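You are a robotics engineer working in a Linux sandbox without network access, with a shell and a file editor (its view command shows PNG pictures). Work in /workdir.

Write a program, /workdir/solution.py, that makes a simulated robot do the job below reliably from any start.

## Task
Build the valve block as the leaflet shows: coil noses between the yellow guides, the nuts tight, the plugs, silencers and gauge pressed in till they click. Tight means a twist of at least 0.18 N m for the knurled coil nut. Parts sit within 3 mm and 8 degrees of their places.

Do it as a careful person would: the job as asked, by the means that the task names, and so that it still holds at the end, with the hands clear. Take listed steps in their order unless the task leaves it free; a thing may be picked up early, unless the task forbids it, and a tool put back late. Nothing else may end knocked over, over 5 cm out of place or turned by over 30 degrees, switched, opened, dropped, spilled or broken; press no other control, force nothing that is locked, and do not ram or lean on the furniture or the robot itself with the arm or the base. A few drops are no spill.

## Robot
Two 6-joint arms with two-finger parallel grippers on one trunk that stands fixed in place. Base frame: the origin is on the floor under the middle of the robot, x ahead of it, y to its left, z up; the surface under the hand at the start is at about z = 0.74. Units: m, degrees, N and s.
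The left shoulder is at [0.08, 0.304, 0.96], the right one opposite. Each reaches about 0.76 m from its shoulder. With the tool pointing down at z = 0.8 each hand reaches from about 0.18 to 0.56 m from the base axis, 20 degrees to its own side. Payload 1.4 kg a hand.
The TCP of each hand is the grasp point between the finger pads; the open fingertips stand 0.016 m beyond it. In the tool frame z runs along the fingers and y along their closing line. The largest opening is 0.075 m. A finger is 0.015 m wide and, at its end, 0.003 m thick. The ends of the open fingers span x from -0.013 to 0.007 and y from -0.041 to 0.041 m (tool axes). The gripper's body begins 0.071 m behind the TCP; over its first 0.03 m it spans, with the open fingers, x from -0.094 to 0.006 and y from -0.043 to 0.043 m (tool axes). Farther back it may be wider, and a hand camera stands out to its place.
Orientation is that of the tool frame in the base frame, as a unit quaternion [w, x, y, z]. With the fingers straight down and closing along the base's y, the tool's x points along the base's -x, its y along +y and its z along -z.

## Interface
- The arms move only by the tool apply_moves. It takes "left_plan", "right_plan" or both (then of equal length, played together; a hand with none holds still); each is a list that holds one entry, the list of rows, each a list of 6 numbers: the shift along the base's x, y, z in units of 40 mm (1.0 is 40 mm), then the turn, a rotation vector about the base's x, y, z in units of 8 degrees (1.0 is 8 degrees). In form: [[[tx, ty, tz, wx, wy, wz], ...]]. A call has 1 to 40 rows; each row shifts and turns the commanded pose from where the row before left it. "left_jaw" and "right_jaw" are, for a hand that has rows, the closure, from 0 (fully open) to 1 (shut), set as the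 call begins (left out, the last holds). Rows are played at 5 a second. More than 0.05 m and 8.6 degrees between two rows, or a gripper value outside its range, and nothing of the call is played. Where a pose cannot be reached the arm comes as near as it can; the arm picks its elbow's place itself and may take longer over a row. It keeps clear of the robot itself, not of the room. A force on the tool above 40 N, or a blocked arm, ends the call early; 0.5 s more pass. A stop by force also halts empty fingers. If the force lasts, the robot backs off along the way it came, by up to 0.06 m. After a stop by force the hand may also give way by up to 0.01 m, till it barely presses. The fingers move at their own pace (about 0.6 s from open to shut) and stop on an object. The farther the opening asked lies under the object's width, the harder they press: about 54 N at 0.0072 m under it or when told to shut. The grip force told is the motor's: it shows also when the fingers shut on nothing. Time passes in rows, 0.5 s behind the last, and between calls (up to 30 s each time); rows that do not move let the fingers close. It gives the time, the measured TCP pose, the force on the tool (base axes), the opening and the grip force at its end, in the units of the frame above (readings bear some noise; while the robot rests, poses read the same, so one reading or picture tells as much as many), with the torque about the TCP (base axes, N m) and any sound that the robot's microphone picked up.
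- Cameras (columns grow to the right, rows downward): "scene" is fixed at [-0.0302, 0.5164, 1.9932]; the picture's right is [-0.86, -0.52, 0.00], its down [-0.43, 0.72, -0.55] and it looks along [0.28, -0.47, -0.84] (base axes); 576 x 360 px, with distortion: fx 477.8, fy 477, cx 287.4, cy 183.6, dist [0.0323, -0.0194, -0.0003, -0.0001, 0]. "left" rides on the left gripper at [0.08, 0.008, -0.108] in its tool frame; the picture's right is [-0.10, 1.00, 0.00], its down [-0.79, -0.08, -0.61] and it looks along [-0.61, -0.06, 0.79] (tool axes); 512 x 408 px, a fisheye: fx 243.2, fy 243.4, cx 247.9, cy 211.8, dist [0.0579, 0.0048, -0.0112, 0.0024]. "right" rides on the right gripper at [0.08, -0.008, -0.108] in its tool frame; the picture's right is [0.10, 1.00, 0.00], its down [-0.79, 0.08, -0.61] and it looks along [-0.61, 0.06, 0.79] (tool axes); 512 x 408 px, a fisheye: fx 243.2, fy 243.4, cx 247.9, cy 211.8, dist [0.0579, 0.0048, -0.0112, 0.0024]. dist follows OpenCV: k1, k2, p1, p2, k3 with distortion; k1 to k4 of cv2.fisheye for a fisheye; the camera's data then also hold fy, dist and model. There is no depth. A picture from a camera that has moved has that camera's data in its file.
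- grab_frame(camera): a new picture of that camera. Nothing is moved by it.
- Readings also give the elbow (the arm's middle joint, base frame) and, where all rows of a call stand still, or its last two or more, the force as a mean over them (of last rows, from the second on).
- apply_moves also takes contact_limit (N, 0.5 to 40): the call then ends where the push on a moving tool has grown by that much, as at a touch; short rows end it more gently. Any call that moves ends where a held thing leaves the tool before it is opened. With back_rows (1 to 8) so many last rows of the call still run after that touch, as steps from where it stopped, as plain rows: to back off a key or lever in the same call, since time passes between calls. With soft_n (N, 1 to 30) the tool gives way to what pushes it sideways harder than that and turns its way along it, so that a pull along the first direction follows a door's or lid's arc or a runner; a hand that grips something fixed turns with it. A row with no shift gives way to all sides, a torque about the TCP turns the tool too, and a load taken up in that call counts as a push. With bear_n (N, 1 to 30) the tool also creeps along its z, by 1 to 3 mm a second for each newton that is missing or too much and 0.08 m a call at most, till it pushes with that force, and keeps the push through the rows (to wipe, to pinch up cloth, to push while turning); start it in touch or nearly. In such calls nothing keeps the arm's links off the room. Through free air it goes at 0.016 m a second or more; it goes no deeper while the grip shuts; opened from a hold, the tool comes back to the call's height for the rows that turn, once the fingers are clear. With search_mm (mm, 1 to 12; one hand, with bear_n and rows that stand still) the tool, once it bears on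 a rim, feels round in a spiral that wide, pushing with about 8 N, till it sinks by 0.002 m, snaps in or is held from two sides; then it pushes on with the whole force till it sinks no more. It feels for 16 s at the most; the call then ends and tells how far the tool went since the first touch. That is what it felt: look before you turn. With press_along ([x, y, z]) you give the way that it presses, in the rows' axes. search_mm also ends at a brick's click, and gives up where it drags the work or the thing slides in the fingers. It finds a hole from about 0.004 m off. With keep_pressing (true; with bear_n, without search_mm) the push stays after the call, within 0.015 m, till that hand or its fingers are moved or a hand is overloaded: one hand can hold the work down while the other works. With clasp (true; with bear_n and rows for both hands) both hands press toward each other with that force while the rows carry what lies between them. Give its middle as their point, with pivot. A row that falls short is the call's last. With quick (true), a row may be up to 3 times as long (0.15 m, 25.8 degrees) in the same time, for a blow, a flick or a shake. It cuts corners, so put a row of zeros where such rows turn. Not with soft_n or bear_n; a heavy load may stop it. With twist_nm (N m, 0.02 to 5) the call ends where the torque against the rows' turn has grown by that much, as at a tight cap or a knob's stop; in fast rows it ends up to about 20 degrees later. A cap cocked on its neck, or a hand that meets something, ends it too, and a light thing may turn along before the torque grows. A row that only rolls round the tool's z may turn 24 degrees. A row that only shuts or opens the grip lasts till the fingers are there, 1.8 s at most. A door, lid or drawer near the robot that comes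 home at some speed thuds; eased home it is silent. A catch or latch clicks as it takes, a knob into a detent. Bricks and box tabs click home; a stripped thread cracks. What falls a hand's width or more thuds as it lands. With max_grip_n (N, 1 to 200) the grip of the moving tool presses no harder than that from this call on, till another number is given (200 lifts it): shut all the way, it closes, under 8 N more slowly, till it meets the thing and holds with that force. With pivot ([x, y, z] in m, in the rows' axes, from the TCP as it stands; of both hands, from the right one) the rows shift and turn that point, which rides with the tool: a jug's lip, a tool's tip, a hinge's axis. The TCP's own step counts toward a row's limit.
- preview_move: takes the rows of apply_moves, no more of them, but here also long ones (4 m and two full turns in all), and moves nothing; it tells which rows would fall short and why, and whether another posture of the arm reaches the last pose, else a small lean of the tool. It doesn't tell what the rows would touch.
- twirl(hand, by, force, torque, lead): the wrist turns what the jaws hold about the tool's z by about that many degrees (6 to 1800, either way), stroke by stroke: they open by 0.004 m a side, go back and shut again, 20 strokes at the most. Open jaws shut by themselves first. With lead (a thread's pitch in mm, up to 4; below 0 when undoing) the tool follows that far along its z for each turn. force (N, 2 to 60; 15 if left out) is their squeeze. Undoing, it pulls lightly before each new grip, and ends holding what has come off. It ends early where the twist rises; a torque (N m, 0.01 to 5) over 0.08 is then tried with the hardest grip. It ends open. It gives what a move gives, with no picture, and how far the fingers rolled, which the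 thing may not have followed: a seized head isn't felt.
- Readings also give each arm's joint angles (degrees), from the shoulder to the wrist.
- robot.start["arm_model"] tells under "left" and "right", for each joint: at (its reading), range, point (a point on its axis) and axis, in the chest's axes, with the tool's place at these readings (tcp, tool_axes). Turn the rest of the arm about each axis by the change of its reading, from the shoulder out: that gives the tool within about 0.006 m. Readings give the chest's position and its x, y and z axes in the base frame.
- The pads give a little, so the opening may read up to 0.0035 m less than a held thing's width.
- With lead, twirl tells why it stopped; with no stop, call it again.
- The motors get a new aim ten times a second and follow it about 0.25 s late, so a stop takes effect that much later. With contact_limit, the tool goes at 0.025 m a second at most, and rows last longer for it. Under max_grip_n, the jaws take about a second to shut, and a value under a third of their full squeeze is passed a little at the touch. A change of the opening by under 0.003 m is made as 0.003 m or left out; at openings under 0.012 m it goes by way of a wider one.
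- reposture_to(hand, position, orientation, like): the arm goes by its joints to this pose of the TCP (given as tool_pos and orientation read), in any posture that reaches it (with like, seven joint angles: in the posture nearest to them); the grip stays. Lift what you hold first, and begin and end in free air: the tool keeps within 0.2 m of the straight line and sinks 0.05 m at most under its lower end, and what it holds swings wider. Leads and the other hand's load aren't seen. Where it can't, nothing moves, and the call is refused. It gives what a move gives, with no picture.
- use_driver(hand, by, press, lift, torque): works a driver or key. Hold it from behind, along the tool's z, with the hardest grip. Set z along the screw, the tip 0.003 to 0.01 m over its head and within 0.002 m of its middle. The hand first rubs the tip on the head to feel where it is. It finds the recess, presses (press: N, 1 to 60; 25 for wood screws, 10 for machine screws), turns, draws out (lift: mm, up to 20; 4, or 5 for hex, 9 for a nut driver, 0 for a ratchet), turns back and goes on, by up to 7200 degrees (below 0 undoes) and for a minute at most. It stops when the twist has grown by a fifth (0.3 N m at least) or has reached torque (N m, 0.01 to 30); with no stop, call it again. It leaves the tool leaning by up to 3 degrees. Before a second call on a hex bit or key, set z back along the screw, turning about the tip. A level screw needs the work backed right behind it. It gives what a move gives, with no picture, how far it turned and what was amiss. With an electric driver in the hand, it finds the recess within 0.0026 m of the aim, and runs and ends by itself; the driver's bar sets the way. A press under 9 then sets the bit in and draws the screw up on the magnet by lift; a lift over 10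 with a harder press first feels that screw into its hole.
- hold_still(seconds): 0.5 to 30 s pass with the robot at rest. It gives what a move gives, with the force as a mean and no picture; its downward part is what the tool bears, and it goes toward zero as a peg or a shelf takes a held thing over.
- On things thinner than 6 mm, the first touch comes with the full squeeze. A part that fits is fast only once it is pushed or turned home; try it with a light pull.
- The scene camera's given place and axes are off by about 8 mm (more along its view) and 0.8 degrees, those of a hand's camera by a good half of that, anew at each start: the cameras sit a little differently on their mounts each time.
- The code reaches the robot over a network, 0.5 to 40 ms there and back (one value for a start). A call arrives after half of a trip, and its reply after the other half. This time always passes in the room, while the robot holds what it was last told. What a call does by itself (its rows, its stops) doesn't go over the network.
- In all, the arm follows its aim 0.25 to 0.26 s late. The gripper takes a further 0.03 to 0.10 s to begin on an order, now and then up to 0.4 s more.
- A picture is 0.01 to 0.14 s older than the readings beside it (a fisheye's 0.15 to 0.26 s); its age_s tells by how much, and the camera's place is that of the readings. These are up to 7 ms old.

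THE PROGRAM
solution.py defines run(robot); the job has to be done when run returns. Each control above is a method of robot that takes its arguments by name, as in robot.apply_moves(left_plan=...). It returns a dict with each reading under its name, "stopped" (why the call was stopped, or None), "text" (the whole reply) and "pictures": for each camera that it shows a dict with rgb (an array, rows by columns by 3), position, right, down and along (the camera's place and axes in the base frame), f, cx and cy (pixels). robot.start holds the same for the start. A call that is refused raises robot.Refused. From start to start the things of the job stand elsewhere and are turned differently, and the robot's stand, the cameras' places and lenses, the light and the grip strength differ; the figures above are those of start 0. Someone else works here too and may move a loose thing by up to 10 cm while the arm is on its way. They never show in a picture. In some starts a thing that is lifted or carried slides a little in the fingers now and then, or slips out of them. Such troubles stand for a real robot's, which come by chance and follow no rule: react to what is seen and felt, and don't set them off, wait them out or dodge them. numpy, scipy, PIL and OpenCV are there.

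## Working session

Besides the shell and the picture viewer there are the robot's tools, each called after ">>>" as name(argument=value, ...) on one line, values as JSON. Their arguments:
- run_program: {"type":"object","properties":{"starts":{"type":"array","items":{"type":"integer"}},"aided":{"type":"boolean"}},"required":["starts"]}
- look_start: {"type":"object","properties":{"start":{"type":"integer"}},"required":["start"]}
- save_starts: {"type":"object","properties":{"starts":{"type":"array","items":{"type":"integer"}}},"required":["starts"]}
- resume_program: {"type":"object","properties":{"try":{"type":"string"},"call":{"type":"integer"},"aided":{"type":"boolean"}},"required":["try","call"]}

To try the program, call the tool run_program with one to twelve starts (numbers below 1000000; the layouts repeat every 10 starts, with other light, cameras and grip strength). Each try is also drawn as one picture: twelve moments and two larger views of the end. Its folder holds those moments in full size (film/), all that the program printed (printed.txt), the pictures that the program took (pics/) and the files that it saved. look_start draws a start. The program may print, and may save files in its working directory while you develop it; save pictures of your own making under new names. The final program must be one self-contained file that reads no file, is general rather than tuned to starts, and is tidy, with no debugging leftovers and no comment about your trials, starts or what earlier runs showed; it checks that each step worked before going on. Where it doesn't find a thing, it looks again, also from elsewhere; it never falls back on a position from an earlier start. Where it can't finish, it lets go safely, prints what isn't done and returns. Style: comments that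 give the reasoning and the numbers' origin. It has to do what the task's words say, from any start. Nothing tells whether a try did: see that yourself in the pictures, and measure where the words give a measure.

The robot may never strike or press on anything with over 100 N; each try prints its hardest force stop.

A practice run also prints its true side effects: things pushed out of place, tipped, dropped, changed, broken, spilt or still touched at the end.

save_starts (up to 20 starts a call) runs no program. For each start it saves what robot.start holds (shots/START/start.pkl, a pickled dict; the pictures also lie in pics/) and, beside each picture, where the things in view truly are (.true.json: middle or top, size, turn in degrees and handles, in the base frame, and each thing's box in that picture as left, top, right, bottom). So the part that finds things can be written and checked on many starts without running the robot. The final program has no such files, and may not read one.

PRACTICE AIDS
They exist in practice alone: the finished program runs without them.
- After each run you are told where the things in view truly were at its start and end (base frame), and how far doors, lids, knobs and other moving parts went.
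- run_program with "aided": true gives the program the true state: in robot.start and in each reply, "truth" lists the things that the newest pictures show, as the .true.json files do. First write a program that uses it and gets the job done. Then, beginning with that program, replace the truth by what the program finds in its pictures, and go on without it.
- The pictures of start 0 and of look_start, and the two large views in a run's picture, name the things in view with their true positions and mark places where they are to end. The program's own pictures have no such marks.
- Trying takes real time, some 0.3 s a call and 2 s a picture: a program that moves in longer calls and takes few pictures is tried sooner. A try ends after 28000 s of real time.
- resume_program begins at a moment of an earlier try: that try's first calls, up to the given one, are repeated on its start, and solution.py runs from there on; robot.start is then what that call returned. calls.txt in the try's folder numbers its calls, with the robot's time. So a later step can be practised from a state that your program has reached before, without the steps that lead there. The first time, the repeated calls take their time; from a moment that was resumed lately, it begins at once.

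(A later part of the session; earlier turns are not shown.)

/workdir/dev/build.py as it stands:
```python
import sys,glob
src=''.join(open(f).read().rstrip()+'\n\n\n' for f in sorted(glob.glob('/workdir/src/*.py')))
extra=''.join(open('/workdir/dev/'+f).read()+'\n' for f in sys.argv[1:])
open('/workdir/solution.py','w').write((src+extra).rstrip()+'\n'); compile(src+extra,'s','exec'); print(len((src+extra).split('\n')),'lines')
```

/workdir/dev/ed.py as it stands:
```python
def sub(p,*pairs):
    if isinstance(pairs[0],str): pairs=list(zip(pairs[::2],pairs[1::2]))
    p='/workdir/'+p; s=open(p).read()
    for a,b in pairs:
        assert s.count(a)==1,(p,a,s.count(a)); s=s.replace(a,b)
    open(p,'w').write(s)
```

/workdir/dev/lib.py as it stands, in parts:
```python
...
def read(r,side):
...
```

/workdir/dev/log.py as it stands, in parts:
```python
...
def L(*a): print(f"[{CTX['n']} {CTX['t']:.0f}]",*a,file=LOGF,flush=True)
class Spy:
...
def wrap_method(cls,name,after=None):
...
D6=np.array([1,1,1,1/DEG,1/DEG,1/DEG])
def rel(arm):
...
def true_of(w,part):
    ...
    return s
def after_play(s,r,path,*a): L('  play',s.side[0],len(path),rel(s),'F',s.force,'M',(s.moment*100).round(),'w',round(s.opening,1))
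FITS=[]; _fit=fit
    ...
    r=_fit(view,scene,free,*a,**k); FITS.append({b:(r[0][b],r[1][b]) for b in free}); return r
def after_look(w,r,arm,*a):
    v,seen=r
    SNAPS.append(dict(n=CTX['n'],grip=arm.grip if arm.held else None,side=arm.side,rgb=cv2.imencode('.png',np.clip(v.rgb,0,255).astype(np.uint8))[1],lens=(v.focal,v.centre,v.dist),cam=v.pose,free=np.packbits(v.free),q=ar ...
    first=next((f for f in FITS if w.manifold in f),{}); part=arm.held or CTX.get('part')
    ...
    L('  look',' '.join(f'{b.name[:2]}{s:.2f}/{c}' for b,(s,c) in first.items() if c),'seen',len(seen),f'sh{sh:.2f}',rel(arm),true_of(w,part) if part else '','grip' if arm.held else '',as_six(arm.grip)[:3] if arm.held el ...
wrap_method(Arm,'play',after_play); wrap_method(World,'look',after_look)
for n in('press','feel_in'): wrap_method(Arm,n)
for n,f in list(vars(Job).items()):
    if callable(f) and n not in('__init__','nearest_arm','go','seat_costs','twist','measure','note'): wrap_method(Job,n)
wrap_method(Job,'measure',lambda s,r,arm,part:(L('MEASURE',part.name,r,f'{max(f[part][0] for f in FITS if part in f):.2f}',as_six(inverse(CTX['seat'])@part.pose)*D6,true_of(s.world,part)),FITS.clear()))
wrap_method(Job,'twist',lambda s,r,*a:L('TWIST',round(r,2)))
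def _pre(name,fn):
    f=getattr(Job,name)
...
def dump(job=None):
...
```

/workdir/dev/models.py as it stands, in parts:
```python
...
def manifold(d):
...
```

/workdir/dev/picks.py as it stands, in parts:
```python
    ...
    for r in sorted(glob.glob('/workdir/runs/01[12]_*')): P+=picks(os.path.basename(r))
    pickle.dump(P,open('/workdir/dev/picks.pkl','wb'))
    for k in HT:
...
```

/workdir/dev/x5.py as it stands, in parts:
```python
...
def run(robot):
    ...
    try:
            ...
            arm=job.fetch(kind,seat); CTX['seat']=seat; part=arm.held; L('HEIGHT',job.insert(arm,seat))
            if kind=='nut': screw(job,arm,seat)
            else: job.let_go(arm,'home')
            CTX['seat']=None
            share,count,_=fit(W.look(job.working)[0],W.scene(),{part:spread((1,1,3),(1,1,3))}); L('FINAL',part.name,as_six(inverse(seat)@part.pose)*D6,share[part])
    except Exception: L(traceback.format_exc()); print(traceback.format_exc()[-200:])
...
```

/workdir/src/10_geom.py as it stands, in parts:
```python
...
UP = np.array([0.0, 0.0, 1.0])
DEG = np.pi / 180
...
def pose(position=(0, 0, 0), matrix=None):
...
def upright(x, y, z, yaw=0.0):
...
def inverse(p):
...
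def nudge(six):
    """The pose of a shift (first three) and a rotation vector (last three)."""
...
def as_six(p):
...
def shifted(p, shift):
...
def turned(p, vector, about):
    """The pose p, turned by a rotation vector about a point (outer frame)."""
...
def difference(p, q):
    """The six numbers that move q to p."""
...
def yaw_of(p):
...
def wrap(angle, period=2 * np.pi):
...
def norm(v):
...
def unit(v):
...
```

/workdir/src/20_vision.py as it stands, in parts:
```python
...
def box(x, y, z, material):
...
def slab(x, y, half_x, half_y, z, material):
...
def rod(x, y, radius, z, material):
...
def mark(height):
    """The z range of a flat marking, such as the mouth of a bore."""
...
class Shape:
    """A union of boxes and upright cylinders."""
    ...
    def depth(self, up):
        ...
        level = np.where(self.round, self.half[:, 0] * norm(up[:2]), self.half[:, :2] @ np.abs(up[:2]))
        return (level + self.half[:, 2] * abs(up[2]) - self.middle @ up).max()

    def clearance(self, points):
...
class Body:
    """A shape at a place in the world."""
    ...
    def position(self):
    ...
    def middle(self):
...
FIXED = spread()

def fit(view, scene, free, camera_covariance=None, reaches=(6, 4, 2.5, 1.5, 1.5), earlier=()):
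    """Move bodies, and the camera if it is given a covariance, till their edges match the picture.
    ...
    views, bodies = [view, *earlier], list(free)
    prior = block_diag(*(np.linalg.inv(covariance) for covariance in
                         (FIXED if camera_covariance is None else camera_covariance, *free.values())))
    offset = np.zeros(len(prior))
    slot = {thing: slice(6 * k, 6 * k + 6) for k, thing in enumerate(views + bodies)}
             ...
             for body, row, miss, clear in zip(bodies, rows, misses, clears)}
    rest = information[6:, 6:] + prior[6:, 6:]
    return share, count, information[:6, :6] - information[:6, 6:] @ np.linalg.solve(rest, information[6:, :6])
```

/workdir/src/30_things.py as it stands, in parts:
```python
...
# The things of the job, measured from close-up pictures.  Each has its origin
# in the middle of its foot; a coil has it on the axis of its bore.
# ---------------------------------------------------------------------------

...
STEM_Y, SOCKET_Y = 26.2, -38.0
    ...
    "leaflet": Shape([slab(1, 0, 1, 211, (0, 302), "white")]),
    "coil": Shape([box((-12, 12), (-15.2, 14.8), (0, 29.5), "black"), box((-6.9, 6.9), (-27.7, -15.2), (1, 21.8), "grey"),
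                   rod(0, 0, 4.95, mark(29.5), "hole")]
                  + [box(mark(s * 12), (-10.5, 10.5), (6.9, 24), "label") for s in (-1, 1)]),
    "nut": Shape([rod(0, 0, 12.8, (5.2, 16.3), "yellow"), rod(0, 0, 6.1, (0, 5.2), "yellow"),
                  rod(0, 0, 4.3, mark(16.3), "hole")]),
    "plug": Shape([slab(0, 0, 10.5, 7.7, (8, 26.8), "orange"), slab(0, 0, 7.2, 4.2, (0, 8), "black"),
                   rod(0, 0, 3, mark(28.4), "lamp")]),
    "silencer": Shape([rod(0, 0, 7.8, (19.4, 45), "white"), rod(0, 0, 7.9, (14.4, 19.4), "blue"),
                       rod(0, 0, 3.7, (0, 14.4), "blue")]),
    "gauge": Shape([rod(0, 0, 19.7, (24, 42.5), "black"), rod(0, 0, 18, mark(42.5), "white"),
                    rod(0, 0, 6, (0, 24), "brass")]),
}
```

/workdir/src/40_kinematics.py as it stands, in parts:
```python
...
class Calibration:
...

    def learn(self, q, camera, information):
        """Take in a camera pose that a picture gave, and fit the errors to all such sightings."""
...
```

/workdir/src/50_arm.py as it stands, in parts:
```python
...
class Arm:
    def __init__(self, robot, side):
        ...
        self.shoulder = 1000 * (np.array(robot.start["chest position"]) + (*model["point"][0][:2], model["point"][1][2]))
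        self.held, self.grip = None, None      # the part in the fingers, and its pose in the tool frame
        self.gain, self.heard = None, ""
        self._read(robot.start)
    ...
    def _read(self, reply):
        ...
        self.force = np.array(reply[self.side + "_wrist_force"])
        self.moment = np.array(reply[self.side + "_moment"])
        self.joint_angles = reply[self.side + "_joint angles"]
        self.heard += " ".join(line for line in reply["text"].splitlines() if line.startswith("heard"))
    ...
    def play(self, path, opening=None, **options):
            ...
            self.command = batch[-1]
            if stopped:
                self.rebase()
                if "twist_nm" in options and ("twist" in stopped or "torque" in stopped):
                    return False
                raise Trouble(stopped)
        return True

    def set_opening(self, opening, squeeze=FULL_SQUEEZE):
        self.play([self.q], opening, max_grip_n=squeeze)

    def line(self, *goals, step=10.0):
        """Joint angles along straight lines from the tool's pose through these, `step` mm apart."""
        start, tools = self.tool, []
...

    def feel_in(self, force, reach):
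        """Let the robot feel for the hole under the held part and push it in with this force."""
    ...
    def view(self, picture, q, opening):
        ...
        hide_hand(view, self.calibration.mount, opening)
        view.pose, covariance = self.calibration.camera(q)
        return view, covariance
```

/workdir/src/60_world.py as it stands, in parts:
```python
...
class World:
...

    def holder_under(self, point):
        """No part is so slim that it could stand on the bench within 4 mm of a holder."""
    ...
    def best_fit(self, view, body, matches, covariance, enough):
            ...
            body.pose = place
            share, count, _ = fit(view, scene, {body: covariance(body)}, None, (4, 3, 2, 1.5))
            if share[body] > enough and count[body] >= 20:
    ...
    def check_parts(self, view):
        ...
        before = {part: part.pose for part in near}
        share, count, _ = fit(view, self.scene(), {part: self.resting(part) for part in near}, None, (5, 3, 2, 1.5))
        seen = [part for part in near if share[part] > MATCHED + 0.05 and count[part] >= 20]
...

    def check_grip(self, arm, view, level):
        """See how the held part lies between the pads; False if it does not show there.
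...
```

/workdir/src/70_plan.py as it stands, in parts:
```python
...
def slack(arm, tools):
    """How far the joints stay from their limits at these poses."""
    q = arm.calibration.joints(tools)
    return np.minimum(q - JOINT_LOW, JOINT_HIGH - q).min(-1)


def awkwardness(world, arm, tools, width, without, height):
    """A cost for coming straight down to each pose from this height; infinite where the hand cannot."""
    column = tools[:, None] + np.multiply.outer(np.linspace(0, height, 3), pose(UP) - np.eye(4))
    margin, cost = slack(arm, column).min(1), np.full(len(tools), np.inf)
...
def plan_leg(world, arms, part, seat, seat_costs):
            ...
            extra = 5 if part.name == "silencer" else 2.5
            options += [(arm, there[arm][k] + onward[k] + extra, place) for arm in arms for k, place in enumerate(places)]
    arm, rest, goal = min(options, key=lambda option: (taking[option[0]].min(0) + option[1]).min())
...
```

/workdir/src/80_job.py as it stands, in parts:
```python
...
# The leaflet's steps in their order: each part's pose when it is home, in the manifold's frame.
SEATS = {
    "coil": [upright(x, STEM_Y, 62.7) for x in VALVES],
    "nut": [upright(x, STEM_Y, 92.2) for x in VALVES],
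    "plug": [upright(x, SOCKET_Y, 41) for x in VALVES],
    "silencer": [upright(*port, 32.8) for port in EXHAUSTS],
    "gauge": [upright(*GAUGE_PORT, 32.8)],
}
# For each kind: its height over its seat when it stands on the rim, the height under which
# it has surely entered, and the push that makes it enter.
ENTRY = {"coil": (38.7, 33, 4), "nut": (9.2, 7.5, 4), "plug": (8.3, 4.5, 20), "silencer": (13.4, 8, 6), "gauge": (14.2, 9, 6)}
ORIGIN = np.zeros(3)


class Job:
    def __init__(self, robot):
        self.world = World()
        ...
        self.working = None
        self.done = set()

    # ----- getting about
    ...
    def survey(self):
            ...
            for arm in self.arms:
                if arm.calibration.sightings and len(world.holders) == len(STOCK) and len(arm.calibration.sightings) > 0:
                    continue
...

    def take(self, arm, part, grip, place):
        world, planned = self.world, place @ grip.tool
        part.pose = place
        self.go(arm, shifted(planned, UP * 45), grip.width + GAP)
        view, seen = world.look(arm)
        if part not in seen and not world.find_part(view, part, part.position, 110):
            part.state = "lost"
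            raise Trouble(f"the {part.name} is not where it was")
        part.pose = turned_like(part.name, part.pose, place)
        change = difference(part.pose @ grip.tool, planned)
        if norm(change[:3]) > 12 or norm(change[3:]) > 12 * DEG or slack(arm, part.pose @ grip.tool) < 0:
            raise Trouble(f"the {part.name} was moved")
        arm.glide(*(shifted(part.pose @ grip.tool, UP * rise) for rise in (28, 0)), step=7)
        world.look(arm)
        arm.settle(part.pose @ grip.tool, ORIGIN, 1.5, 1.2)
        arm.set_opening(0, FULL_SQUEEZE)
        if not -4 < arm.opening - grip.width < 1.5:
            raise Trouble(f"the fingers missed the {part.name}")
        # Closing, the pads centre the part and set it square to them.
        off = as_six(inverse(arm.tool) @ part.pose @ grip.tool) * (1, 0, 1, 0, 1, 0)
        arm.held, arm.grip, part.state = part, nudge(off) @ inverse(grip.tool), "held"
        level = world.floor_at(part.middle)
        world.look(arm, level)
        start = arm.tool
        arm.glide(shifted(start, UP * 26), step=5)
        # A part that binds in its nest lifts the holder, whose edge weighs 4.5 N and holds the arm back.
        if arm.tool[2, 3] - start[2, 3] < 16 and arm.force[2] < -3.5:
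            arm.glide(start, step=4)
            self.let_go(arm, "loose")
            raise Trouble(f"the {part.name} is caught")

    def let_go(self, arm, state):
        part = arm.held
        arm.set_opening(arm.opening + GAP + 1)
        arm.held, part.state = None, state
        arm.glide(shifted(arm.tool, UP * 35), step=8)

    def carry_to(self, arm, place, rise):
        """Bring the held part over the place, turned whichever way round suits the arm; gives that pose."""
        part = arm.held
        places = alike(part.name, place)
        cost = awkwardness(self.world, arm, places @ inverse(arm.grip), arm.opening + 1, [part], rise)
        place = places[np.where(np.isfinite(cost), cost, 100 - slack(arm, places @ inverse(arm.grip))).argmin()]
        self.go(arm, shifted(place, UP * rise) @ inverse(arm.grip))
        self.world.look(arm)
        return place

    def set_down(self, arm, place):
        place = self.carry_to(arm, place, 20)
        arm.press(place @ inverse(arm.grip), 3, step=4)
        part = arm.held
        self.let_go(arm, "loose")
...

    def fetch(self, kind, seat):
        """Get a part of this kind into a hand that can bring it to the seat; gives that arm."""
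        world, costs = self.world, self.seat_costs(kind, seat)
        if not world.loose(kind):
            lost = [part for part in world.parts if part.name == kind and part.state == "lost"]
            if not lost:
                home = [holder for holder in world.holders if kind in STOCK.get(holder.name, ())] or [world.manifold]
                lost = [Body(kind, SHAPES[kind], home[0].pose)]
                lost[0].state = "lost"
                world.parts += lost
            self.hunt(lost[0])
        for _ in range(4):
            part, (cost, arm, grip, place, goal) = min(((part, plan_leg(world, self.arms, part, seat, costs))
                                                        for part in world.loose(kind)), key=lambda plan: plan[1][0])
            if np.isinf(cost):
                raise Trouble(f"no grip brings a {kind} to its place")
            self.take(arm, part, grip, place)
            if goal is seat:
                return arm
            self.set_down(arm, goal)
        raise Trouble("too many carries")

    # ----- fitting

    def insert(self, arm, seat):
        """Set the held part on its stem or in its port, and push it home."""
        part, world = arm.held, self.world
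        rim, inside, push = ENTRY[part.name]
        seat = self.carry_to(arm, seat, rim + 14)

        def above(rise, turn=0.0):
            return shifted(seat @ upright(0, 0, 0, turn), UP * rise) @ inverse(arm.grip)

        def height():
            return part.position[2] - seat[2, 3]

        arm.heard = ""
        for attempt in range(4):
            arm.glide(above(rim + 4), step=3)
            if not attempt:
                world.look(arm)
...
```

```bash
cd /workdir; cp -r src dev/src_ctx5; grep -c " TR " runs/012_*/log.txt; cd dev; python3 - <<'E'
from ed import sub
sub('src/30_things.py',
'''    "coil": Shape([box((-12, 12), (-15.2, 14.8), (0, 29.5), "black"), box((-6.9, 6.9), (-27.7, -15.2), (1, 21.8), "grey"),
                   rod(0, 0, 4.95, mark(29.5), "hole")]
                  + [box(mark(s * 12), (-10.5, 10.5), (6.9, 24), "label") for s in (-1, 1)]),
    "nut": Shape([rod(0, 0, 12.8, (5.2, 16.3), "yellow"), rod(0, 0, 6.1, (0, 5.2), "yellow"),
                  rod(0, 0, 4.3, mark(16.3), "hole")]),
    "plug": Shape([slab(0, 0, 10.5, 7.7, (8, 26.8), "orange"), slab(0, 0, 7.2, 4.2, (0, 8), "black"),
                   rod(0, 0, 3, mark(28.4), "lamp")]),
    "silencer": Shape([rod(0, 0, 7.8, (19.4, 45), "white"), rod(0, 0, 7.9, (14.4, 19.4), "blue"),
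                       rod(0, 0, 3.7, (0, 14.4), "blue")]),
    "gauge": Shape([rod(0, 0, 19.7, (24, 42.5), "black"), rod(0, 0, 18, mark(42.5), "white"),
                    rod(0, 0, 6, (0, 24), "brass")]),
''','''    "coil": Shape([box((-11.8, 11.8), (-14.9, 14.8), (0.7, 30), "black"), box((-7, 7), (-26.8, -14.9), (0.5, 21.8), "grey"),
                   rod(0, 0, 5.4, mark(30), "hole")]
                  + [box(mark(s * 11.8), (-10.1, 10.1), (7.9, 24.3), "label") for s in (-1, 1)]),
    "nut": Shape([rod(0, 0, 12.2, (4.3, 16), "yellow"), rod(0, 0, 8.5, (0, 4.3), "yellow"),
                  rod(0, 0, 4.3, mark(16), "hole")]),
    "plug": Shape([slab(0, 0, 10.3, 7.5, (8.8, 27.9), "orange"), slab(0, 0, 7, 3.8, (0.9, 8.8), "black"),
                   rod(0, 0, 3, mark(29.3), "lamp")]),
    "silencer": Shape([rod(0, 0, 7.7, (19.2, 44.9), "white"), rod(0, 0, 7.8, (14.2, 19.2), "blue"),
                       rod(0, 0, 3.8, (0.6, 14.2), "blue")]),
    "gauge": Shape([rod(0, 0, 18.6, (22.7, 42.5), "black"), rod(0, 0, 18.5, mark(42.5), "white"),
                    rod(0, 0, 4.8, (0.9, 22.7), "brass")]),
''',
'''# in the middle of its foot; a coil has it on the axis of its bore.
''','''# in the middle of its foot; a coil has it on the axis of its bore.  The feet
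# are chamfered, so that their edges show a little above the origin.
''')
sub('src/20_vision.py',
'''        return (level + self.half[:, 2] * abs(up[2]) - self.middle @ up).max()
''','''        return max(0, *(level + self.half[:, 2] * abs(up[2]) - self.middle @ up))
''',
'''def fit(view, scene, free, camera_covariance=None, reaches''','''def fit(view, scene, free, camera_covariance=FIXED, reaches''',
'''    prior = block_diag(*(np.linalg.inv(covariance) for covariance in
                         (FIXED if camera_covariance is None else camera_covariance, *free.values())))
''','''    prior = block_diag(*(np.linalg.inv(covariance) for covariance in (camera_covariance, *free.values())))
''',
'''    rest = information[6:, 6:] + prior[6:, 6:]
    return share, count, information[:6, :6] - information[:6, 6:] @ np.linalg.solve(rest, information[6:, :6])
''','''    total = information + prior
    posterior = total[:6, :6] - total[:6, 6:] @ np.linalg.solve(total[6:, 6:], total[6:, :6])
    return share, count, posterior - np.linalg.inv(camera_covariance[:6, :6])
''')
sub('src/40_kinematics.py',
'''    def learn(self, q, camera, information):''','''    def cameras(self, postures):
        """The camera's poses in nearby postures, and their joint covariance.

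        They share nearly all of their error; each has little of its own but the first joint's backlash.
        """
        poses, rows = zip(*map(self._camera, postures))
        pivot = np.tile(poses[0][:3, 3], (3, 1))
        shared = np.vstack([np.c_[np.eye(6)[:, :3], jacobian(pivot, np.eye(3), place[:3, 3])] for place in poses])
        own = [spread([0.15] * 3, [0.04] * 3) + np.outer(row[:, 0], row[:, 0]) * (0.1 * DEG) ** 2 for row in rows]
        return [self.local @ place for place in poses], shared @ spread([3] * 3, [0.3] * 3) @ shared.T + block_diag(*own)

    def learn(self, q, camera, information):''')
sub('src/50_arm.py',
'''        self.held, self.grip = None, None      # the part in the fingers, and its pose in the tool frame
''','''        # The part in the fingers, and its pose in the tool frame: now, and as it was taken.
        self.held, self.grip, self.first_grip = None, None, None
''',
'''        view.pose, covariance = self.calibration.camera(q)
''','''        view.q = q
        view.pose, covariance = self.calibration.camera(q)
''',
'''        self.moment = np.array(reply[self.side + "_moment"])
''','',
'''    def feel_in(self, force, reach):''','''    def holds_fast(self):
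        """Whether the held part withstands a pull of 6 N, which lifts a loose one by about 10 mm."""
        q, start = self.q, self.tool[2, 3]
        self.play([self.bearing(q, -force) for force in (1, 2, 3, 4, 5, 6, 6, 6)])
        fast = self.tool[2, 3] - start < 3.5
        self.play([self.q] * 2)
        return fast

    def feel_in(self, force, reach):''')
s=open('/workdir/src/60_world.py').read()
a=s.index('    def check_grip(')
s=s[:a]+'''    def check_grip(self, arm, view):
        """See how the held part lies between the pads; False if it does not show there.

        One picture tells little along the line of sight.  So the part is taken to lie as it
        was gripped, but for a slide, which its weight makes a downward one.
        """
        part, tool = arm.held, arm.tool
        start, ahead = tool @ arm.first_grip, unit(np.cross(tool[:3, 1], UP))
        axes = start[:3, :3].T @ np.c_[ahead, tool[:3, 1], np.cross(ahead, tool[:3, 1])]
        best = (MATCHED - 0.05, None)
        for forth, down in ((0, 0), (0, 4), (0, 8), (0, -4), (0, 12), (4, 2), (-4, 2), (5, 8), (-5, 8)):
            part.pose = shifted(start, forth * ahead - down * UP)
            share, _, _ = fit(view, self.scene(), {part: spread((0.6, 0.3, 4), (0.3, 2, 0.5), axes)}, reaches=(4, 3, 2, 1.5))
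            best = max(best, (share[part] - 0.02 * abs(forth), part.pose), key=lambda entry: entry[0])
            if best[0] > 0.65:
                break
        if best[1] is not None:
            arm.grip = inverse(tool) @ best[1]
        part.pose = tool @ arm.grip
        return best[1] is not None

    def look(self, arm):
        """Take a picture and bring the world up to date; gives the view and the parts seen in it."""
        view, covariance = arm.view(arm.picture(), arm.q, arm.opening)
        self.track(arm, view, covariance)
        return view, [arm.held] * self.check_grip(arm, view) if arm.held else self.check_parts(view)

    def look_closer(self, arm, views, parts):
        """Add a picture to those of a descent toward these parts, and fit them all together.

        The lines of sight cross, which gives the distance.  Gives each part's share of edges found.
        """
        views.insert(0, arm.view(arm.picture(), arm.q, arm.opening)[0])
        poses, covariance = arm.calibration.cameras([view.q for view in views])
        for view, place in zip(views, poses):
            view.pose = place
        free = {part: self.resting(part) for part in parts} | {self.manifold: FIXED}
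        free |= {holder: LEVEL for holder in self.holders if self.in_view(views[-1], holder)}
        share, _, information = fit(views[0], self.scene(), free, covariance, (5, 3, 2, 1.5), views[1:])
        arm.calibration.learn(arm.q, views[0].pose, information)
        return share
'''
s=s.replace('{body: covariance(body)}, None, (4, 3, 2, 1.5))','{body: covariance(body)}, reaches=(4, 3, 2, 1.5))').replace('for part in near}, None, (5, 3, 2, 1.5))','for part in near}, reaches=(5, 3, 2, 1.5))')
open('/workdir/src/60_world.py','w').write(s)
sub('src/70_plan.py',
'''    """How far the joints stay from their limits at these poses."""
    q = arm.calibration.joints(tools)
    return np.minimum(q - JOINT_LOW, JOINT_HIGH - q).min(-1)
''','''    """How far the joints stay from their limits at these poses.

    A nearly straight elbow has little reach left in it, so there 2.5 mm count as a degree.
    """
    q = arm.calibration.joints(tools)
    reach = (UPPER_ARM + FOREARM) * (np.cos((JOINT_LOW[2] - KINK) / 2) - np.cos(np.maximum(q[..., 2] - KINK, 0) / 2))
    return np.minimum(np.minimum(q - JOINT_LOW, JOINT_HIGH - q).min(-1), reach / 2.5 * DEG)
''',
'''there[arm][k] + onward[k] + extra, place)''','''there[arm][k] + onward[k] + extra + 0.3 * pressing, place)''')
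E
grep -n "None, (" /workdir/src/*.py; sed -n 1,40p t18.py
```

```text
runs/012_start10/log.txt:1
runs/012_start13/log.txt:0
runs/012_start15/log.txt:0
runs/012_start17/log.txt:0
/workdir/src/80_job.py:271:            share, _, _ = fit(view, self.world.scene(), {part: spread((0.2, 0.2, 3), (0.3, 0.3, 3))}, None, (5, 3, 2, 1.5))
from lib import *
import sys
MO=pickle.load(open('dev/mounts.pkl','rb'))
class FA(Arm):
    def __init__(s,side,m): s.side=side; s.shoulder=SH[side]; s.mirror=1 if side=='right' else -1; s.calibration=Calibration(SH[side],m); s.held=None; s.gain=None; s.opening=75
SEATS=[('coil',upright(x,STEM_Y,62.7)) for x in VALVES]+[('nut',upright(x,STEM_Y,92.2)) for x in VALVES]+[('plug',upright(x,SOCKET_Y,41)) for x in VALVES]+[('silencer',upright(*p,31.8)) for p in EXHAUSTS]+[('gauge',upright(*GAUGE_PORT,33))]
for s in map(int,sys.argv[1:]):
    S=snaps(f'006_start{s}'); T=truth_bodies([t for e in S[:6] for t in e['truth'] or []]+[t for e in S[6:] for t in e['truth'] or []]); W=World()
    U=[]
    for b in T:
        if not any(u.name==b.name and norm(u.position-b.position)<8 for u in U): U.append(b)
    W.manifold=[b for b in U if b.name=='manifold'][0]; W.holders=[b for b in U if 'holder' in b.name]; W.parts=[b for b in U if b.name in HOLDS]
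    W.bare[(MAP[...,0]>230)&(MAP[...,1]>W.manifold.position[1]-620)&(MAP[...,1]<W.manifold.position[1]+620)]=True
    arms=[FA(k,MO[s,k][1]) for k in SH]; t0=time.time(); out=[]
    for kind,seat in SEATS:
        seat=W.manifold.pose@seat; probe=W.loose(kind)[0]
        sc={a:grip_costs(W,a,probe,alike(kind,seat),GRIPS[kind]).min(0) for a in arms}
        part,leg=min(((p,plan_leg(W,arms,p,seat,sc)) for p in W.loose(kind)),key=lambda e:e[1][0]); txt=kind[:2]+':'
        for k in range(3):
            c,a,g,st,goal=leg; txt+=f'{a.side[0]}{g.tilt/DEG:.0f}'+('w' if g.width>40 else '')+f'({c:.1f})'; part.pose=goal
            if goal is seat: break
            leg=plan_leg(W,arms,part,seat,sc)
        part.state='home'; out.append(txt)
    print(s,' '.join(out),round(time.time()-t0))
    if len(sys.argv)==2:
        print(seat[:3,3])
        for a in arms:
            print(a.side,'seat',sc[a]); pr=[b for b in truth_bodies([t for e in S for t in e['truth'] or []]) if b.name=='gauge'][0]
            print('take',grip_costs(W,a,part,alike(kind,pr.pose),GRIPS[kind]).min(0))
        a=arms[0]
        for g in GRIPS[kind][-5:]:
            tl=alike(kind,seat)@g.tool; ok=slack(a,tl)>0
            print(round(g.tilt/DEG),slack(a,tl)[ok]/DEG,room(W,a,tl[ok],50,[part]) if ok.any() else '')
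```

```bash
cd /workdir; grep -h STROKE runs/012_*/log.txt | cut -c1-50 | paste - - - -; grep " TR " runs/012_start10/log.txt | cut -c1-150; python3 - <<'E'
s=open('/workdir/src/80_job.py').read()
def cut(a,b,new):
    global s
    i=s.index(a); j=s.index(b) if b else len(s); s=s[:i]+new+s[j:]
cut('SEATS = {','class Job:','''SEATS = {
    "coil": [upright(x, STEM_Y, 62.6) for x in VALVES],
    "nut": [upright(x, STEM_Y, 92.5) for x in VALVES],
    "plug": [upright(x, SOCKET_Y, 41) for x in VALVES],
    "silencer": [upright(*port, 33.4) for port in EXHAUSTS],
    "gauge": [upright(*GAUGE_PORT, 33.4)],
}
# For each kind: its height over its seat when it stands on the rim, the height under which
# it has surely entered, and the push that makes it enter.
ENTRY = {"coil": (39.5, 33, 4), "nut": (9.8, 8.3, 4), "plug": (8.3, 4.5, 20), "silencer": (13, 8, 6), "gauge": (14, 9, 6)}
NUT_WIDTH = GRIPS["nut"][0].width
ORIGIN = np.zeros(3)


''')
s=s.replace('''if arm.calibration.sightings and len(world.holders) == len(STOCK) and len(arm.calibration.sightings) > 0:''','''if arm.calibration.sightings and len(world.holders) == len(STOCK):''')
cut('    def take(self','    def let_go(','''    def take(self, arm, part, grip, place):
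        """Pick the part up; False if it is not where the grip was planned for."""
        world, planned = self.world, place @ grip.tool
        part.pose = place
        # The first picture has to look down on the part, also from a tilted hand.
        rise = max(70, 125 + part.middle[2] - (planned @ arm.calibration.mount)[2, 3])
        self.go(arm, shifted(planned, UP * rise), grip.width + GAP)
        view, seen = world.look(arm)
        if part not in seen and not world.find_part(view, part, part.position, 110):
            part.state = "lost"
            return False
        part.pose = turned_like(part.name, part.pose, place)
        tool = part.pose @ grip.tool
        if norm(difference(tool, planned)[:3]) > 12 or np.isinf(awkwardness(world, arm, tool[None], grip.width, [part], 28)):
            return False
        views = [view]
        for rise in (28, 0):
            arm.glide(shifted(part.pose @ grip.tool, UP * rise), step=7)
            if world.look_closer(arm, views, dict.fromkeys([part, *seen]))[part] < 0.25:
                raise Trouble(f"the {part.name} is no longer there")
        arm.settle(part.pose @ grip.tool, ORIGIN, 1.5, 1.2)
        arm.set_opening(0)
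        if not -4 < arm.opening - grip.width < 1.5:
            raise Trouble(f"the fingers missed the {part.name}")
        # Closing, the pads centre the part and set it square to them.
        off = as_six(inverse(arm.tool) @ part.pose @ grip.tool) * (1, 0, 1, 0, 1, 0)
        arm.held, part.state = part, "held"
        arm.grip = arm.first_grip = nudge(off) @ inverse(grip.tool)
        start = arm.tool
        arm.glide(shifted(start, UP * 26), step=5)
        # A part that binds in its nest lifts the holder, whose edge weighs 4.5 N and holds the arm back.
        if arm.tool[2, 3] - start[2, 3] < 16 and arm.force[2] < -3.5:
            arm.glide(start, step=4)
            self.let_go(arm, "loose")
            raise Trouble(f"the {part.name} is caught")
        return True

''')
cut('    def let_go(','    def set_down(','''    def let_go(self, arm, state):
        arm.set_opening(arm.opening + GAP + 1)
        arm.held.state, arm.held = state, None
        arm.glide(shifted(arm.tool, UP * 35), step=8)

    def carry_to(self, arm, place, rise, turn=0):
        """Bring the held part over the place, turned whichever way round suits the arm; gives that pose.

        A round part is set so that the arm can go on turning it clockwise by `turn` degrees.
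        """
        part = arm.held
        places = alike(part.name, place)
        cost = awkwardness(self.world, arm, places @ inverse(arm.grip), arm.opening + 1, [part], rise)
        cost = cost + sum(np.isinf(np.roll(cost, k + 1)) for k in range(turn // 10))
        place = places[np.where(np.isfinite(cost), cost, 100 - slack(arm, places @ inverse(arm.grip))).argmin()]
        self.go(arm, shifted(place, UP * rise) @ inverse(arm.grip))
        self.world.look(arm)
        return place

''')
cut('    def fetch(',None,'''    def fetch(self, kind, seat):
        """Get a part of this kind into a hand that can bring it to the seat; gives that arm."""
        world, costs = self.world, self.seat_costs(kind, seat)
        for _ in range(8):
            if not world.loose(kind):
                self.hunt(world.missing(kind))
            part, (cost, arm, grip, place, goal) = min(((part, plan_leg(world, self.arms, part, seat, costs))
                                                        for part in world.loose(kind)), key=lambda plan: plan[1][0])
            if np.isinf(cost):
                raise Trouble(f"no grip brings a {kind} to its place")
            if self.take(arm, part, grip, place):
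                if goal is seat:
                    return arm
                self.set_down(arm, goal)
        raise Trouble(f"no {kind} could be fetched")

    # ----- fitting

    def insert(self, arm, seat):
        """Set the held part on its stem or in its port, and push it home; gives the seat as the part is turned."""
        part, world = arm.held, self.world
        rim, inside, push = ENTRY[part.name]
        seat = self.carry_to(arm, seat, rim + 14, 90 * (part.name == "nut"))
        ahead = unit(np.cross(arm.tool[:3, 1], UP))

        def above(rise, forth=0.0, turn=0.0):
            return shifted(seat @ upright(0, 0, 0, turn), UP * rise + forth * ahead) @ inverse(arm.grip)

        def height():
            return part.position[2] - seat[2, 3]

        arm.heard = ""
        # The pads centre the part, so a miss is likeliest along them.
        for attempt, forth in enumerate((0, 0, 2, -2, 4, -4)):
            arm.glide(above(rim + 4, forth), step=3)
            world.look(arm)
            arm.settle(above(rim + 3, forth), arm.grip[:3, 3], 0.6, 1.5)
            arm.press(above(rim - 3, forth), push)
            if attempt and height() > inside:
                arm.feel_in(max(push, 8), 4)
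                arm.press(shifted(arm.tool, -UP), push)
            if self.start_nut(arm) if part.name == "nut" else (height() <= inside or "snap" in arm.heard):
                break
        else:
            raise Trouble(f"the {part.name} does not go in")
        if part.name == "coil":
            # A nose that lands on a guide stays 8.7 mm too high, and is turned off it.
            for turn in (0, 4, -4, 8, -8):
                arm.press(above(0, turn=turn * DEG), 8, step=4)
                if height() < 4.5:
                    break
            else:
                raise Trouble("the coil does not go down")
        elif part.name != "nut":
            for force in (14, 20, 26, 32):
                if "snap" not in arm.heard:
                    arm.press(above(0), force, step=4)
            if "snap" not in arm.heard:
                raise Trouble(f"the {part.name} does not click")
        return seat

    def start_nut(self, arm):
        """Turn the held nut as far as the arm goes; True if its thread then holds it."""
        nut = arm.held
        tools = np.array([turned(arm.tool, -UP * a * DEG, nut.position) for a in range(0, 130, 8)])
        count = np.r_[np.isfinite(awkwardness(self.world, arm, tools[1:], arm.opening + 1, [nut], 8)), False].argmin()
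        path = arm.calibration.joints(tools[:count + 1])
        arm.play([*(arm.bearing(q, 3) for q in path), path[-1], path[-1]])
        return arm.holds_fast()

    def strokes(self, nut, seat):
        """The arm, and its hand's poses, for the longest clockwise stroke round a nut.

        Held 3 mm higher than for carrying, the pads stay off the coil and meet the nut all the way down.
        """
        best = (-np.inf, None, None)
        for arm, grip in itertools.product(self.arms, GRIPS["nut"]):
            tools = np.array([upright(*seat[:3, 3] + 3 * UP, -a * DEG) for a in range(0, 360, 8)]) @ grip.tool
            able = np.isfinite(awkwardness(self.world, arm, tools, grip.width, [nut], 8))
            for first in np.flatnonzero(able & ~np.roll(able, 1)):
                count = np.roll(able, -first).argmin()
                merit = count * np.cos(grip.tilt) * (1.3 if arm is self.working else 1)
                best = max(best, (merit, arm, np.roll(tools, -first, 0)[:count]), key=lambda entry: entry[0])
        if best[1] is None or len(best[2]) < 3:
            raise Trouble("no hand can turn the nut")
        return best[1:]

    def turn_nut(self, arm, seat, tool, angles, squeeze, torque):
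        """One stroke from this pose and back; gives the angle at which the torque was reached, or None."""
        for rise in (0, 3):
            arm.settle(shifted(tool, UP * rise), ORIGIN, 2, 1.5)
            arm.set_opening(0, squeeze)
            # Fingers that close on the coil's top edge stay wider, and would take it for a tight nut.
            if -3 < arm.opening - NUT_WIDTH < 0.7:
                break
            arm.set_opening(NUT_WIDTH + GAP)
            self.world.look(arm)
        else:
            raise Trouble("the fingers missed the nut")
        arm.play([arm.q] * 2)
        start = arm.tool
        path = arm.calibration.joints(np.array([turned(start, -UP * a * DEG, seat[:3, 3]) for a in angles]))
        free = arm.play([*path, path[-1]], twist_nm=torque)
        angle = -yaw_of(arm.tool @ inverse(start)) / DEG
        angle = wrap(angle - 150, 360) + 150
        arm.set_opening(NUT_WIDTH + GAP)
        back = [turned(tool, -UP * a * DEG, seat[:3, 3]) for a in (*np.arange(angle, 0, -8), 0, 0, 0)]
        arm.play(arm.calibration.joints(np.array(back)))
        return None if free else angle

    def tighten(self, nut, seat):
        """Run the nut down its six turns with a light grip, then pull it up slowly with the hardest."""
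        arm, tools = self.strokes(nut, seat)
        sweep = 8 * (len(tools) - 1)
        self.go(arm, shifted(tools[0], UP * 30), NUT_WIDTH + GAP)
        self.world.look(arm)
        arm.glide(tools[0], step=6)
        for stroke in range(8 * 360 // sweep + 3):
            if self.turn_nut(arm, seat, tools[0], np.arange(8, sweep + 1, 8), 25, 0.15) is not None:
                # Twice the 0.18 N m asked for, as the reading is rough; the pads slip from about 0.45 N m on.
                for torque in (0.38, 0.38, 0.38, 0.3):
                    angle = self.turn_nut(arm, seat, tools[0], np.arange(1.5, min(sweep, 30), 1.5), FULL_SQUEEZE, torque)
                    if angle is not None and angle < 4:
                        arm.glide(shifted(arm.tool, UP * 35), step=8)
                        return
            if stroke % 3 == 2:
                self.world.look(arm)
        raise Trouble("the nut does not get tight")

    def measure(self, part, seat):
        """See how high a part that was let go sits over its seat."""
        for side in (None, 50, -50):
            view, _ = self.world.look(self.working) if side is None else self.look_at(part.middle, 200, side)
            best = (MATCHED, None)
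            for rise in (0, 4, 8):
                part.pose = shifted(seat, UP * rise)
                share, _, _ = fit(view, self.world.scene(), {part: spread((0.2, 0.2, 3), (0.3, 0.3, 3))}, reaches=(5, 3, 2, 1.5))
                best = max(best, (share[part], part.pose), key=lambda entry: entry[0])
            if best[1] is not None:
                part.pose = best[1]
                return part.position[2] - seat[2, 3]
        part.state = "lost"
        raise Trouble(f"the {part.name} is not on its seat")

    def fit_part(self, kind, seat):
        part = next((part for part in self.world.parts if (part.name, part.state) == (kind, "placed")), None)
        if part:
            seat = turned_like(kind, seat, part.pose)
        else:
            arm = self.fetch(kind, seat)
            part, seat = arm.held, self.insert(arm, seat)
            self.let_go(arm, "placed")
        height = self.measure(part, seat)
        if kind == "nut":
            self.tighten(part, seat)
            height = self.measure(part, seat)
        if height > 3:
            raise Trouble(f"the {kind} stands {height:.0f} mm too high")
        part.state = "home"

    def recover(self):
        """Get the working hand empty and clear."""
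        arm, world = self.working, self.world
        if arm.held and arm.holds_fast():
            self.let_go(arm, "placed")
        elif arm.held:
            arm.glide(shifted(arm.tool, UP * 45), step=6)
            self.set_down(arm, min(free_spots(world, [arm]), key=lambda spot: norm(spot[:3, 3] - arm.tool[:3, 3])))
        else:
            arm.set_opening(min(arm.opening + GAP, FULL_OPENING))
            arm.glide(shifted(arm.tool, UP * 30), step=8)

    def persist(self, step, *arguments, tries=6):
        """Do a step, clearing up and beginning it anew after trouble."""
        for attempt in range(tries):
            try:
                if self.working and (attempt or self.working.held):
                    self.recover()
                return step(*arguments)
            except Trouble as trouble:
                self.note(trouble)
        raise Trouble("a step failed again and again")

    def build(self):
        for kind, seats in SEATS.items():
            seats = [self.world.manifold.pose @ seat for seat in seats]
            # The seat that is hardest to reach comes first, while its neighbours are still empty.
            for seat in sorted(seats, key=lambda seat: -min(cost.min() for cost in self.seat_costs(kind, seat).values())):
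                self.persist(self.fit_part, kind, seat)

    def withdraw(self):
        if self.working:
            self.park(self.working)

    def note(self, trouble):
        print("Trouble:", trouble)


def run(robot):
    job = Job(robot)
    for steps in ((job.survey, job.take_stock, job.build), (job.withdraw,)):
        try:
            for step in steps:
                job.persist(step, tries=1 if step == job.build else 3)
        except Trouble as trouble:
            print("Giving up:", trouble)
    for kind, seats in SEATS.items():
        count = len(seats) - sum((part.name, part.state) == (kind, "home") for part in job.world.parts)
        if count:
            print(f"Not done: {count} of {len(seats)} {kind}s.")
''')
s=s.replace("        self.done = set()\n","")
open('/workdir/src/80_job.py','w').write(s)
import sys; sys.path.insert(0,'/workdir/dev')
from ed import sub
sub('src/60_world.py','''    def holder_under(self, point):''','''    def missing(self, kind):
        """A lost part of this kind; one that was never seen is taken to have been on its holder."""
        if not any((part.name, part.state) == (kind, "lost") for part in self.parts):
            home = next((holder for holder in self.holders if kind in STOCK.get(holder.name, ())), self.manifold)
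            self.parts.append(Body(kind, SHAPES[kind], home.pose))
            self.parts[-1].state = "lost"
        return next(part for part in self.parts if (part.name, part.state) == (kind, "lost"))

    def holder_under(self, point):''')
sub('src/50_arm.py','''            if stopped:
                self.rebase()
                if "twist_nm" in options and ("twist" in stopped or "torque" in stopped):
                    return False
                raise Trouble(stopped)
        return True
''','''            if stopped:
                self.rebase()
            # No part is as thin as 10 mm where it is held.
            if self.held and self.opening < 10:
                self.held.state, self.held = "lost", None
                raise Trouble("the part slipped out of the fingers")
            if stopped and "twist_nm" in options and "torque" in stopped:
                return False
            if stopped:
                raise Trouble(stopped)
        return True
''')
E
```

```text
[126 287] STROKE 33 tilt 15.00000000000007	[291 578] STROKE 30 tilt 0.0	[119 276] STROKE 19 tilt 29.99999999999999	[325 595] STROKE 30 tilt 4.999999999999992
[103 230] STROKE 13 tilt 50.0	[251 482] STROKE 13 tilt 50.0	[347 586] STROKE 18 tilt 25.000000000000004	[90 178] STROKE 13 tilt 45.0
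[339 608] STROKE 21 tilt 14.999999999999995			
[385 776] TR stopped in row 3 (right hand): the held thing left the tool; the commanded pose is now the measured one
```

```bash
cd /workdir/dev; python3 - <<'E'
from ed import sub
sub('src/50_arm.py','''"twist_nm" in options and "torque" in stopped:''','''"torque grew" in stopped:''',
'''        """Whether the held part withstands a pull of 6 N, which lifts a loose one by about 10 mm."""
        q, start = self.q, self.tool[2, 3]
        self.play([self.bearing(q, -force) for force in (1, 2, 3, 4, 5, 6, 6, 6)])
''','''        """Whether the held part stays down under a light pull: 14 mm of command, about 6 N."""
        q, start = self.q, self.tool[2, 3]
        pull = 14 / (self.calibration.tool(self.bearing(q, -1))[2, 3] - start)
        self.play([self.bearing(q, -share * pull) for share in (0.2, 0.4, 0.6, 0.8, 1, 1, 1)])
''')
sub('src/80_job.py','''        if arm.held and arm.holds_fast():
''','''        seats = [world.manifold.pose @ seat for seat in SEATS[arm.held.name]] if arm.held else []
        if any(norm(seat[:3, 3] - arm.held.position) < 10 for seat in seats) and arm.holds_fast():
''')
sub('dev/log.py',"'F',s.force,'M',(s.moment*100).round(),","'F',s.force,",
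"def after_look(w,r,arm,*a):\n    v,seen=r\n","def after_look(w,r,arm,*a):\n    v,seen=r if not a else (a[0][0],a[1])\n",
"wrap_method(World,'look',after_look)","wrap_method(World,'look',after_look); wrap_method(World,'look_closer',after_look)",
"('__init__','nearest_arm','go','seat_costs','twist','measure','note')","('__init__','nearest_arm','go','seat_costs','measure','note','turn_nut','persist')",
'''wrap_method(Job,'measure',lambda s,r,arm,part:(L('MEASURE',part.name,r,f'{max(f[part][0] for f in FITS if part in f):.2f}',as_six(inverse(CTX['seat'])@part.pose)*D6,true_of(s.world,part)),FITS.clear()))
wrap_method(Job,'twist',lambda s,r,*a:L('TWIST',round(r,2)))
''','''wrap_method(Job,'measure',lambda s,r,part,seat:(L('MEASURE',part.name,f'{r:.1f} sh {max(f[part][0] for f in FITS if part in f):.2f}',true_of(s.world,part)),FITS.clear()))
wrap_method(Job,'turn_nut',lambda s,r,arm,seat,tool,angles,sq,tq:L('TURN',angles[-1],sq,tq,r if r is None else round(r,1)))
_hf=Arm.holds_fast
def holds_fast(s):
    z=s.tool[2,3]; CTX['zs']=[]; r=_hf(s); L('PULL',r,f"{CTX['zs'][0]-z:.1f}",rel(s)); return r
Arm.holds_fast=holds_fast
''',
"def after_play(s,r,path,*a): L(","def after_play(s,r,path,*a): CTX.setdefault('zs',[]).append(s.tool[2,3]); L(")
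open('/workdir/dev/x8.py','w').write('''_run=run; _init=Job.__init__
def _keep(s,r): CTX['job']=s; _init(s,r)
Job.__init__=_keep
def run(robot):
    try: _run(Spy(robot))
    except Exception: L(traceback.format_exc()); print(traceback.format_exc()[-300:])
    n=sum(p.state=='home' for p in CTX['job'].world.parts); L('DONE',n); print('home',n); dump()
''')
s=open('/workdir/dev/t18.py').read()
s=s[:s.index("SEATS=[(")]+'''SEATL=[(k,p) for k in SEATS for p in SEATS[k]]
'''+s[s.index("for s in map"):s.index("    if len(sys.argv)==2")]
s=s.replace("for kind,seat in SEATS:","J=Job.__new__(Job); J.world=W; J.arms=arms; J.working=None\n    for kind,seat in SEATL:").replace("sc={a:grip_costs(W,a,probe,alike(kind,seat),GRIPS[kind]).min(0) for a in arms}","sc=J.seat_costs(kind,seat)")
s=s.replace("        part.state='home';","""        if kind=='nut':
            try: a,t=J.strokes(part,seat); txt+=f'[{a.side[0]}{len(t)}@{np.arccos(-t[0][2,2])/DEG:.0f}]'
            except Trouble: txt+='[NONE]'
        part.state='home';""")
open('/workdir/dev/t34.py','w').write(s)
E
cd /workdir; export OMP_NUM_THREADS=1; (python3 dev/t34.py 10 11 12 13 14 > /tmp/a.txt 2>&1 &); python3 dev/t34.py 15 16 17 18 19 2>&1 | tail -8; sleep 5; tail -8 /tmp/a.txt
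```

```text
15 co:l45(4.7) co:l40(4.0) co:l30(3.4) nu:l40(11.6)[l13@50] nu:l35(9.6)[l14@45] nu:l30(8.2)[r18@35] pl:r45(6.1) pl:r30(5.2) pl:r20(3.9) si:r5(2.4) si:r5(2.4) ga:r15(8.8)l50(4.7) 25
16 co:r50w(6.8) co:l20w(6.9)r10(2.1) co:l50(7.1) nu:r35(9.3)[r30@0] nu:l0(9.5)r0(3.6)[r31@5] nu:l-30(8.9)[r32@5] pl:r10(3.2) pl:r0(3.0) pl:r0(3.0) si:r10(2.0) si:r5(2.3) ga:r15(1.7) 57
17 co:l45w(4.9) co:l30w(3.6) co:l30(3.3) nu:l40(12.1)[l13@50] nu:l-20(8.1)[l16@40] nu:l-5(4.4)[l19@25] pl:r0(8.9)l35(4.3) pl:l35(5.6) pl:l35(5.7) si:r30(2.9) si:r25(3.3) ga:l60(10.0) 22
18 co:r30(3.4) co:r35(3.8) co:r35(4.8) nu:r0(3.8)[r32@10] nu:r0(3.9)[r32@10] nu:r-5(4.2)[r33@15] pl:r5(2.7) pl:r0(3.0) pl:r0(3.0) si:r5(2.4) si:r5(2.4) ga:r15(1.6) 9
19 co:r45w(5.7) co:l20(6.8)r10(2.1) co:l20(6.9)r10(2.1) nu:r30(8.2)[r30@10] nu:l0(9.5)r0(3.6)[r31@0] nu:l0(9.5)r0(3.6)[r32@10] pl:r20(4.4) pl:r15(3.7) pl:r20(4.0) si:r30(3.5) si:r30(3.7) ga:r35(2.8) 54
```

```bash
cd /workdir; sleep 20; cat /tmp/a.txt; python3 dev/build.py log.py x8.py
```

```text
10 co:r35(3.9) co:r40(4.6) co:r50(5.5) nu:r-10(5.1)[r32@10] nu:r25(6.8)[r32@10] nu:r30(8.1)[r30@0] pl:r5(2.6) pl:r10(2.7) pl:r0(3.0) si:r20(2.8) si:r20(2.8) ga:r15(1.6) 14
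11 co:l30(7.8)l20(2.7) co:l30(7.3)l15(2.3) co:l35(7.2)l10(2.1) nu:l-5(4.9)[l20@30] nu:l0(4.0)[l29@10] nu:l0(4.0)[l30@0] pl:l40(6.3) pl:l40(6.3) pl:r0(7.5)l20(2.9) si:l35(3.8) si:l45(5.0) ga:r25(2.0) 54
12 co:l40w(4.4) co:r50(5.3) co:l0w(6.6)r10(2.1) nu:r25(6.8)[r31@0] nu:r30(8.3)[r32@10] nu:l0(9.5)r0(3.6)[r30@0] pl:r0(3.0) pl:r0(3.0) pl:r0(3.0) si:r20(2.7) si:r20(2.8) ga:r15(1.6) 26
13 co:l30(7.7)l25(2.7) co:l35(7.6)l20(2.3) co:l45(7.6)l15(2.1) nu:l-10(5.2)[l18@25] nu:l0(4.4)[l29@10] nu:l0(4.3)[l29@5] pl:l40(6.9) pl:l45(7.3) pl:r0(7.8)l20(3.1) si:l35(4.0) si:l50(5.4) ga:r25(2.1) 63
14 co:l40(4.1) co:l40(4.5) co:l55(7.4) nu:l35(10.3)[l14@50] nu:l35(9.6)[r14@35] nu:l35(9.6)[r19@25] pl:r35(5.8) pl:r25(4.4) pl:r15(3.5) si:r25(3.2) si:r30(3.4) ga:r30(7.7)l40(3.4) 41
2014 lines
```

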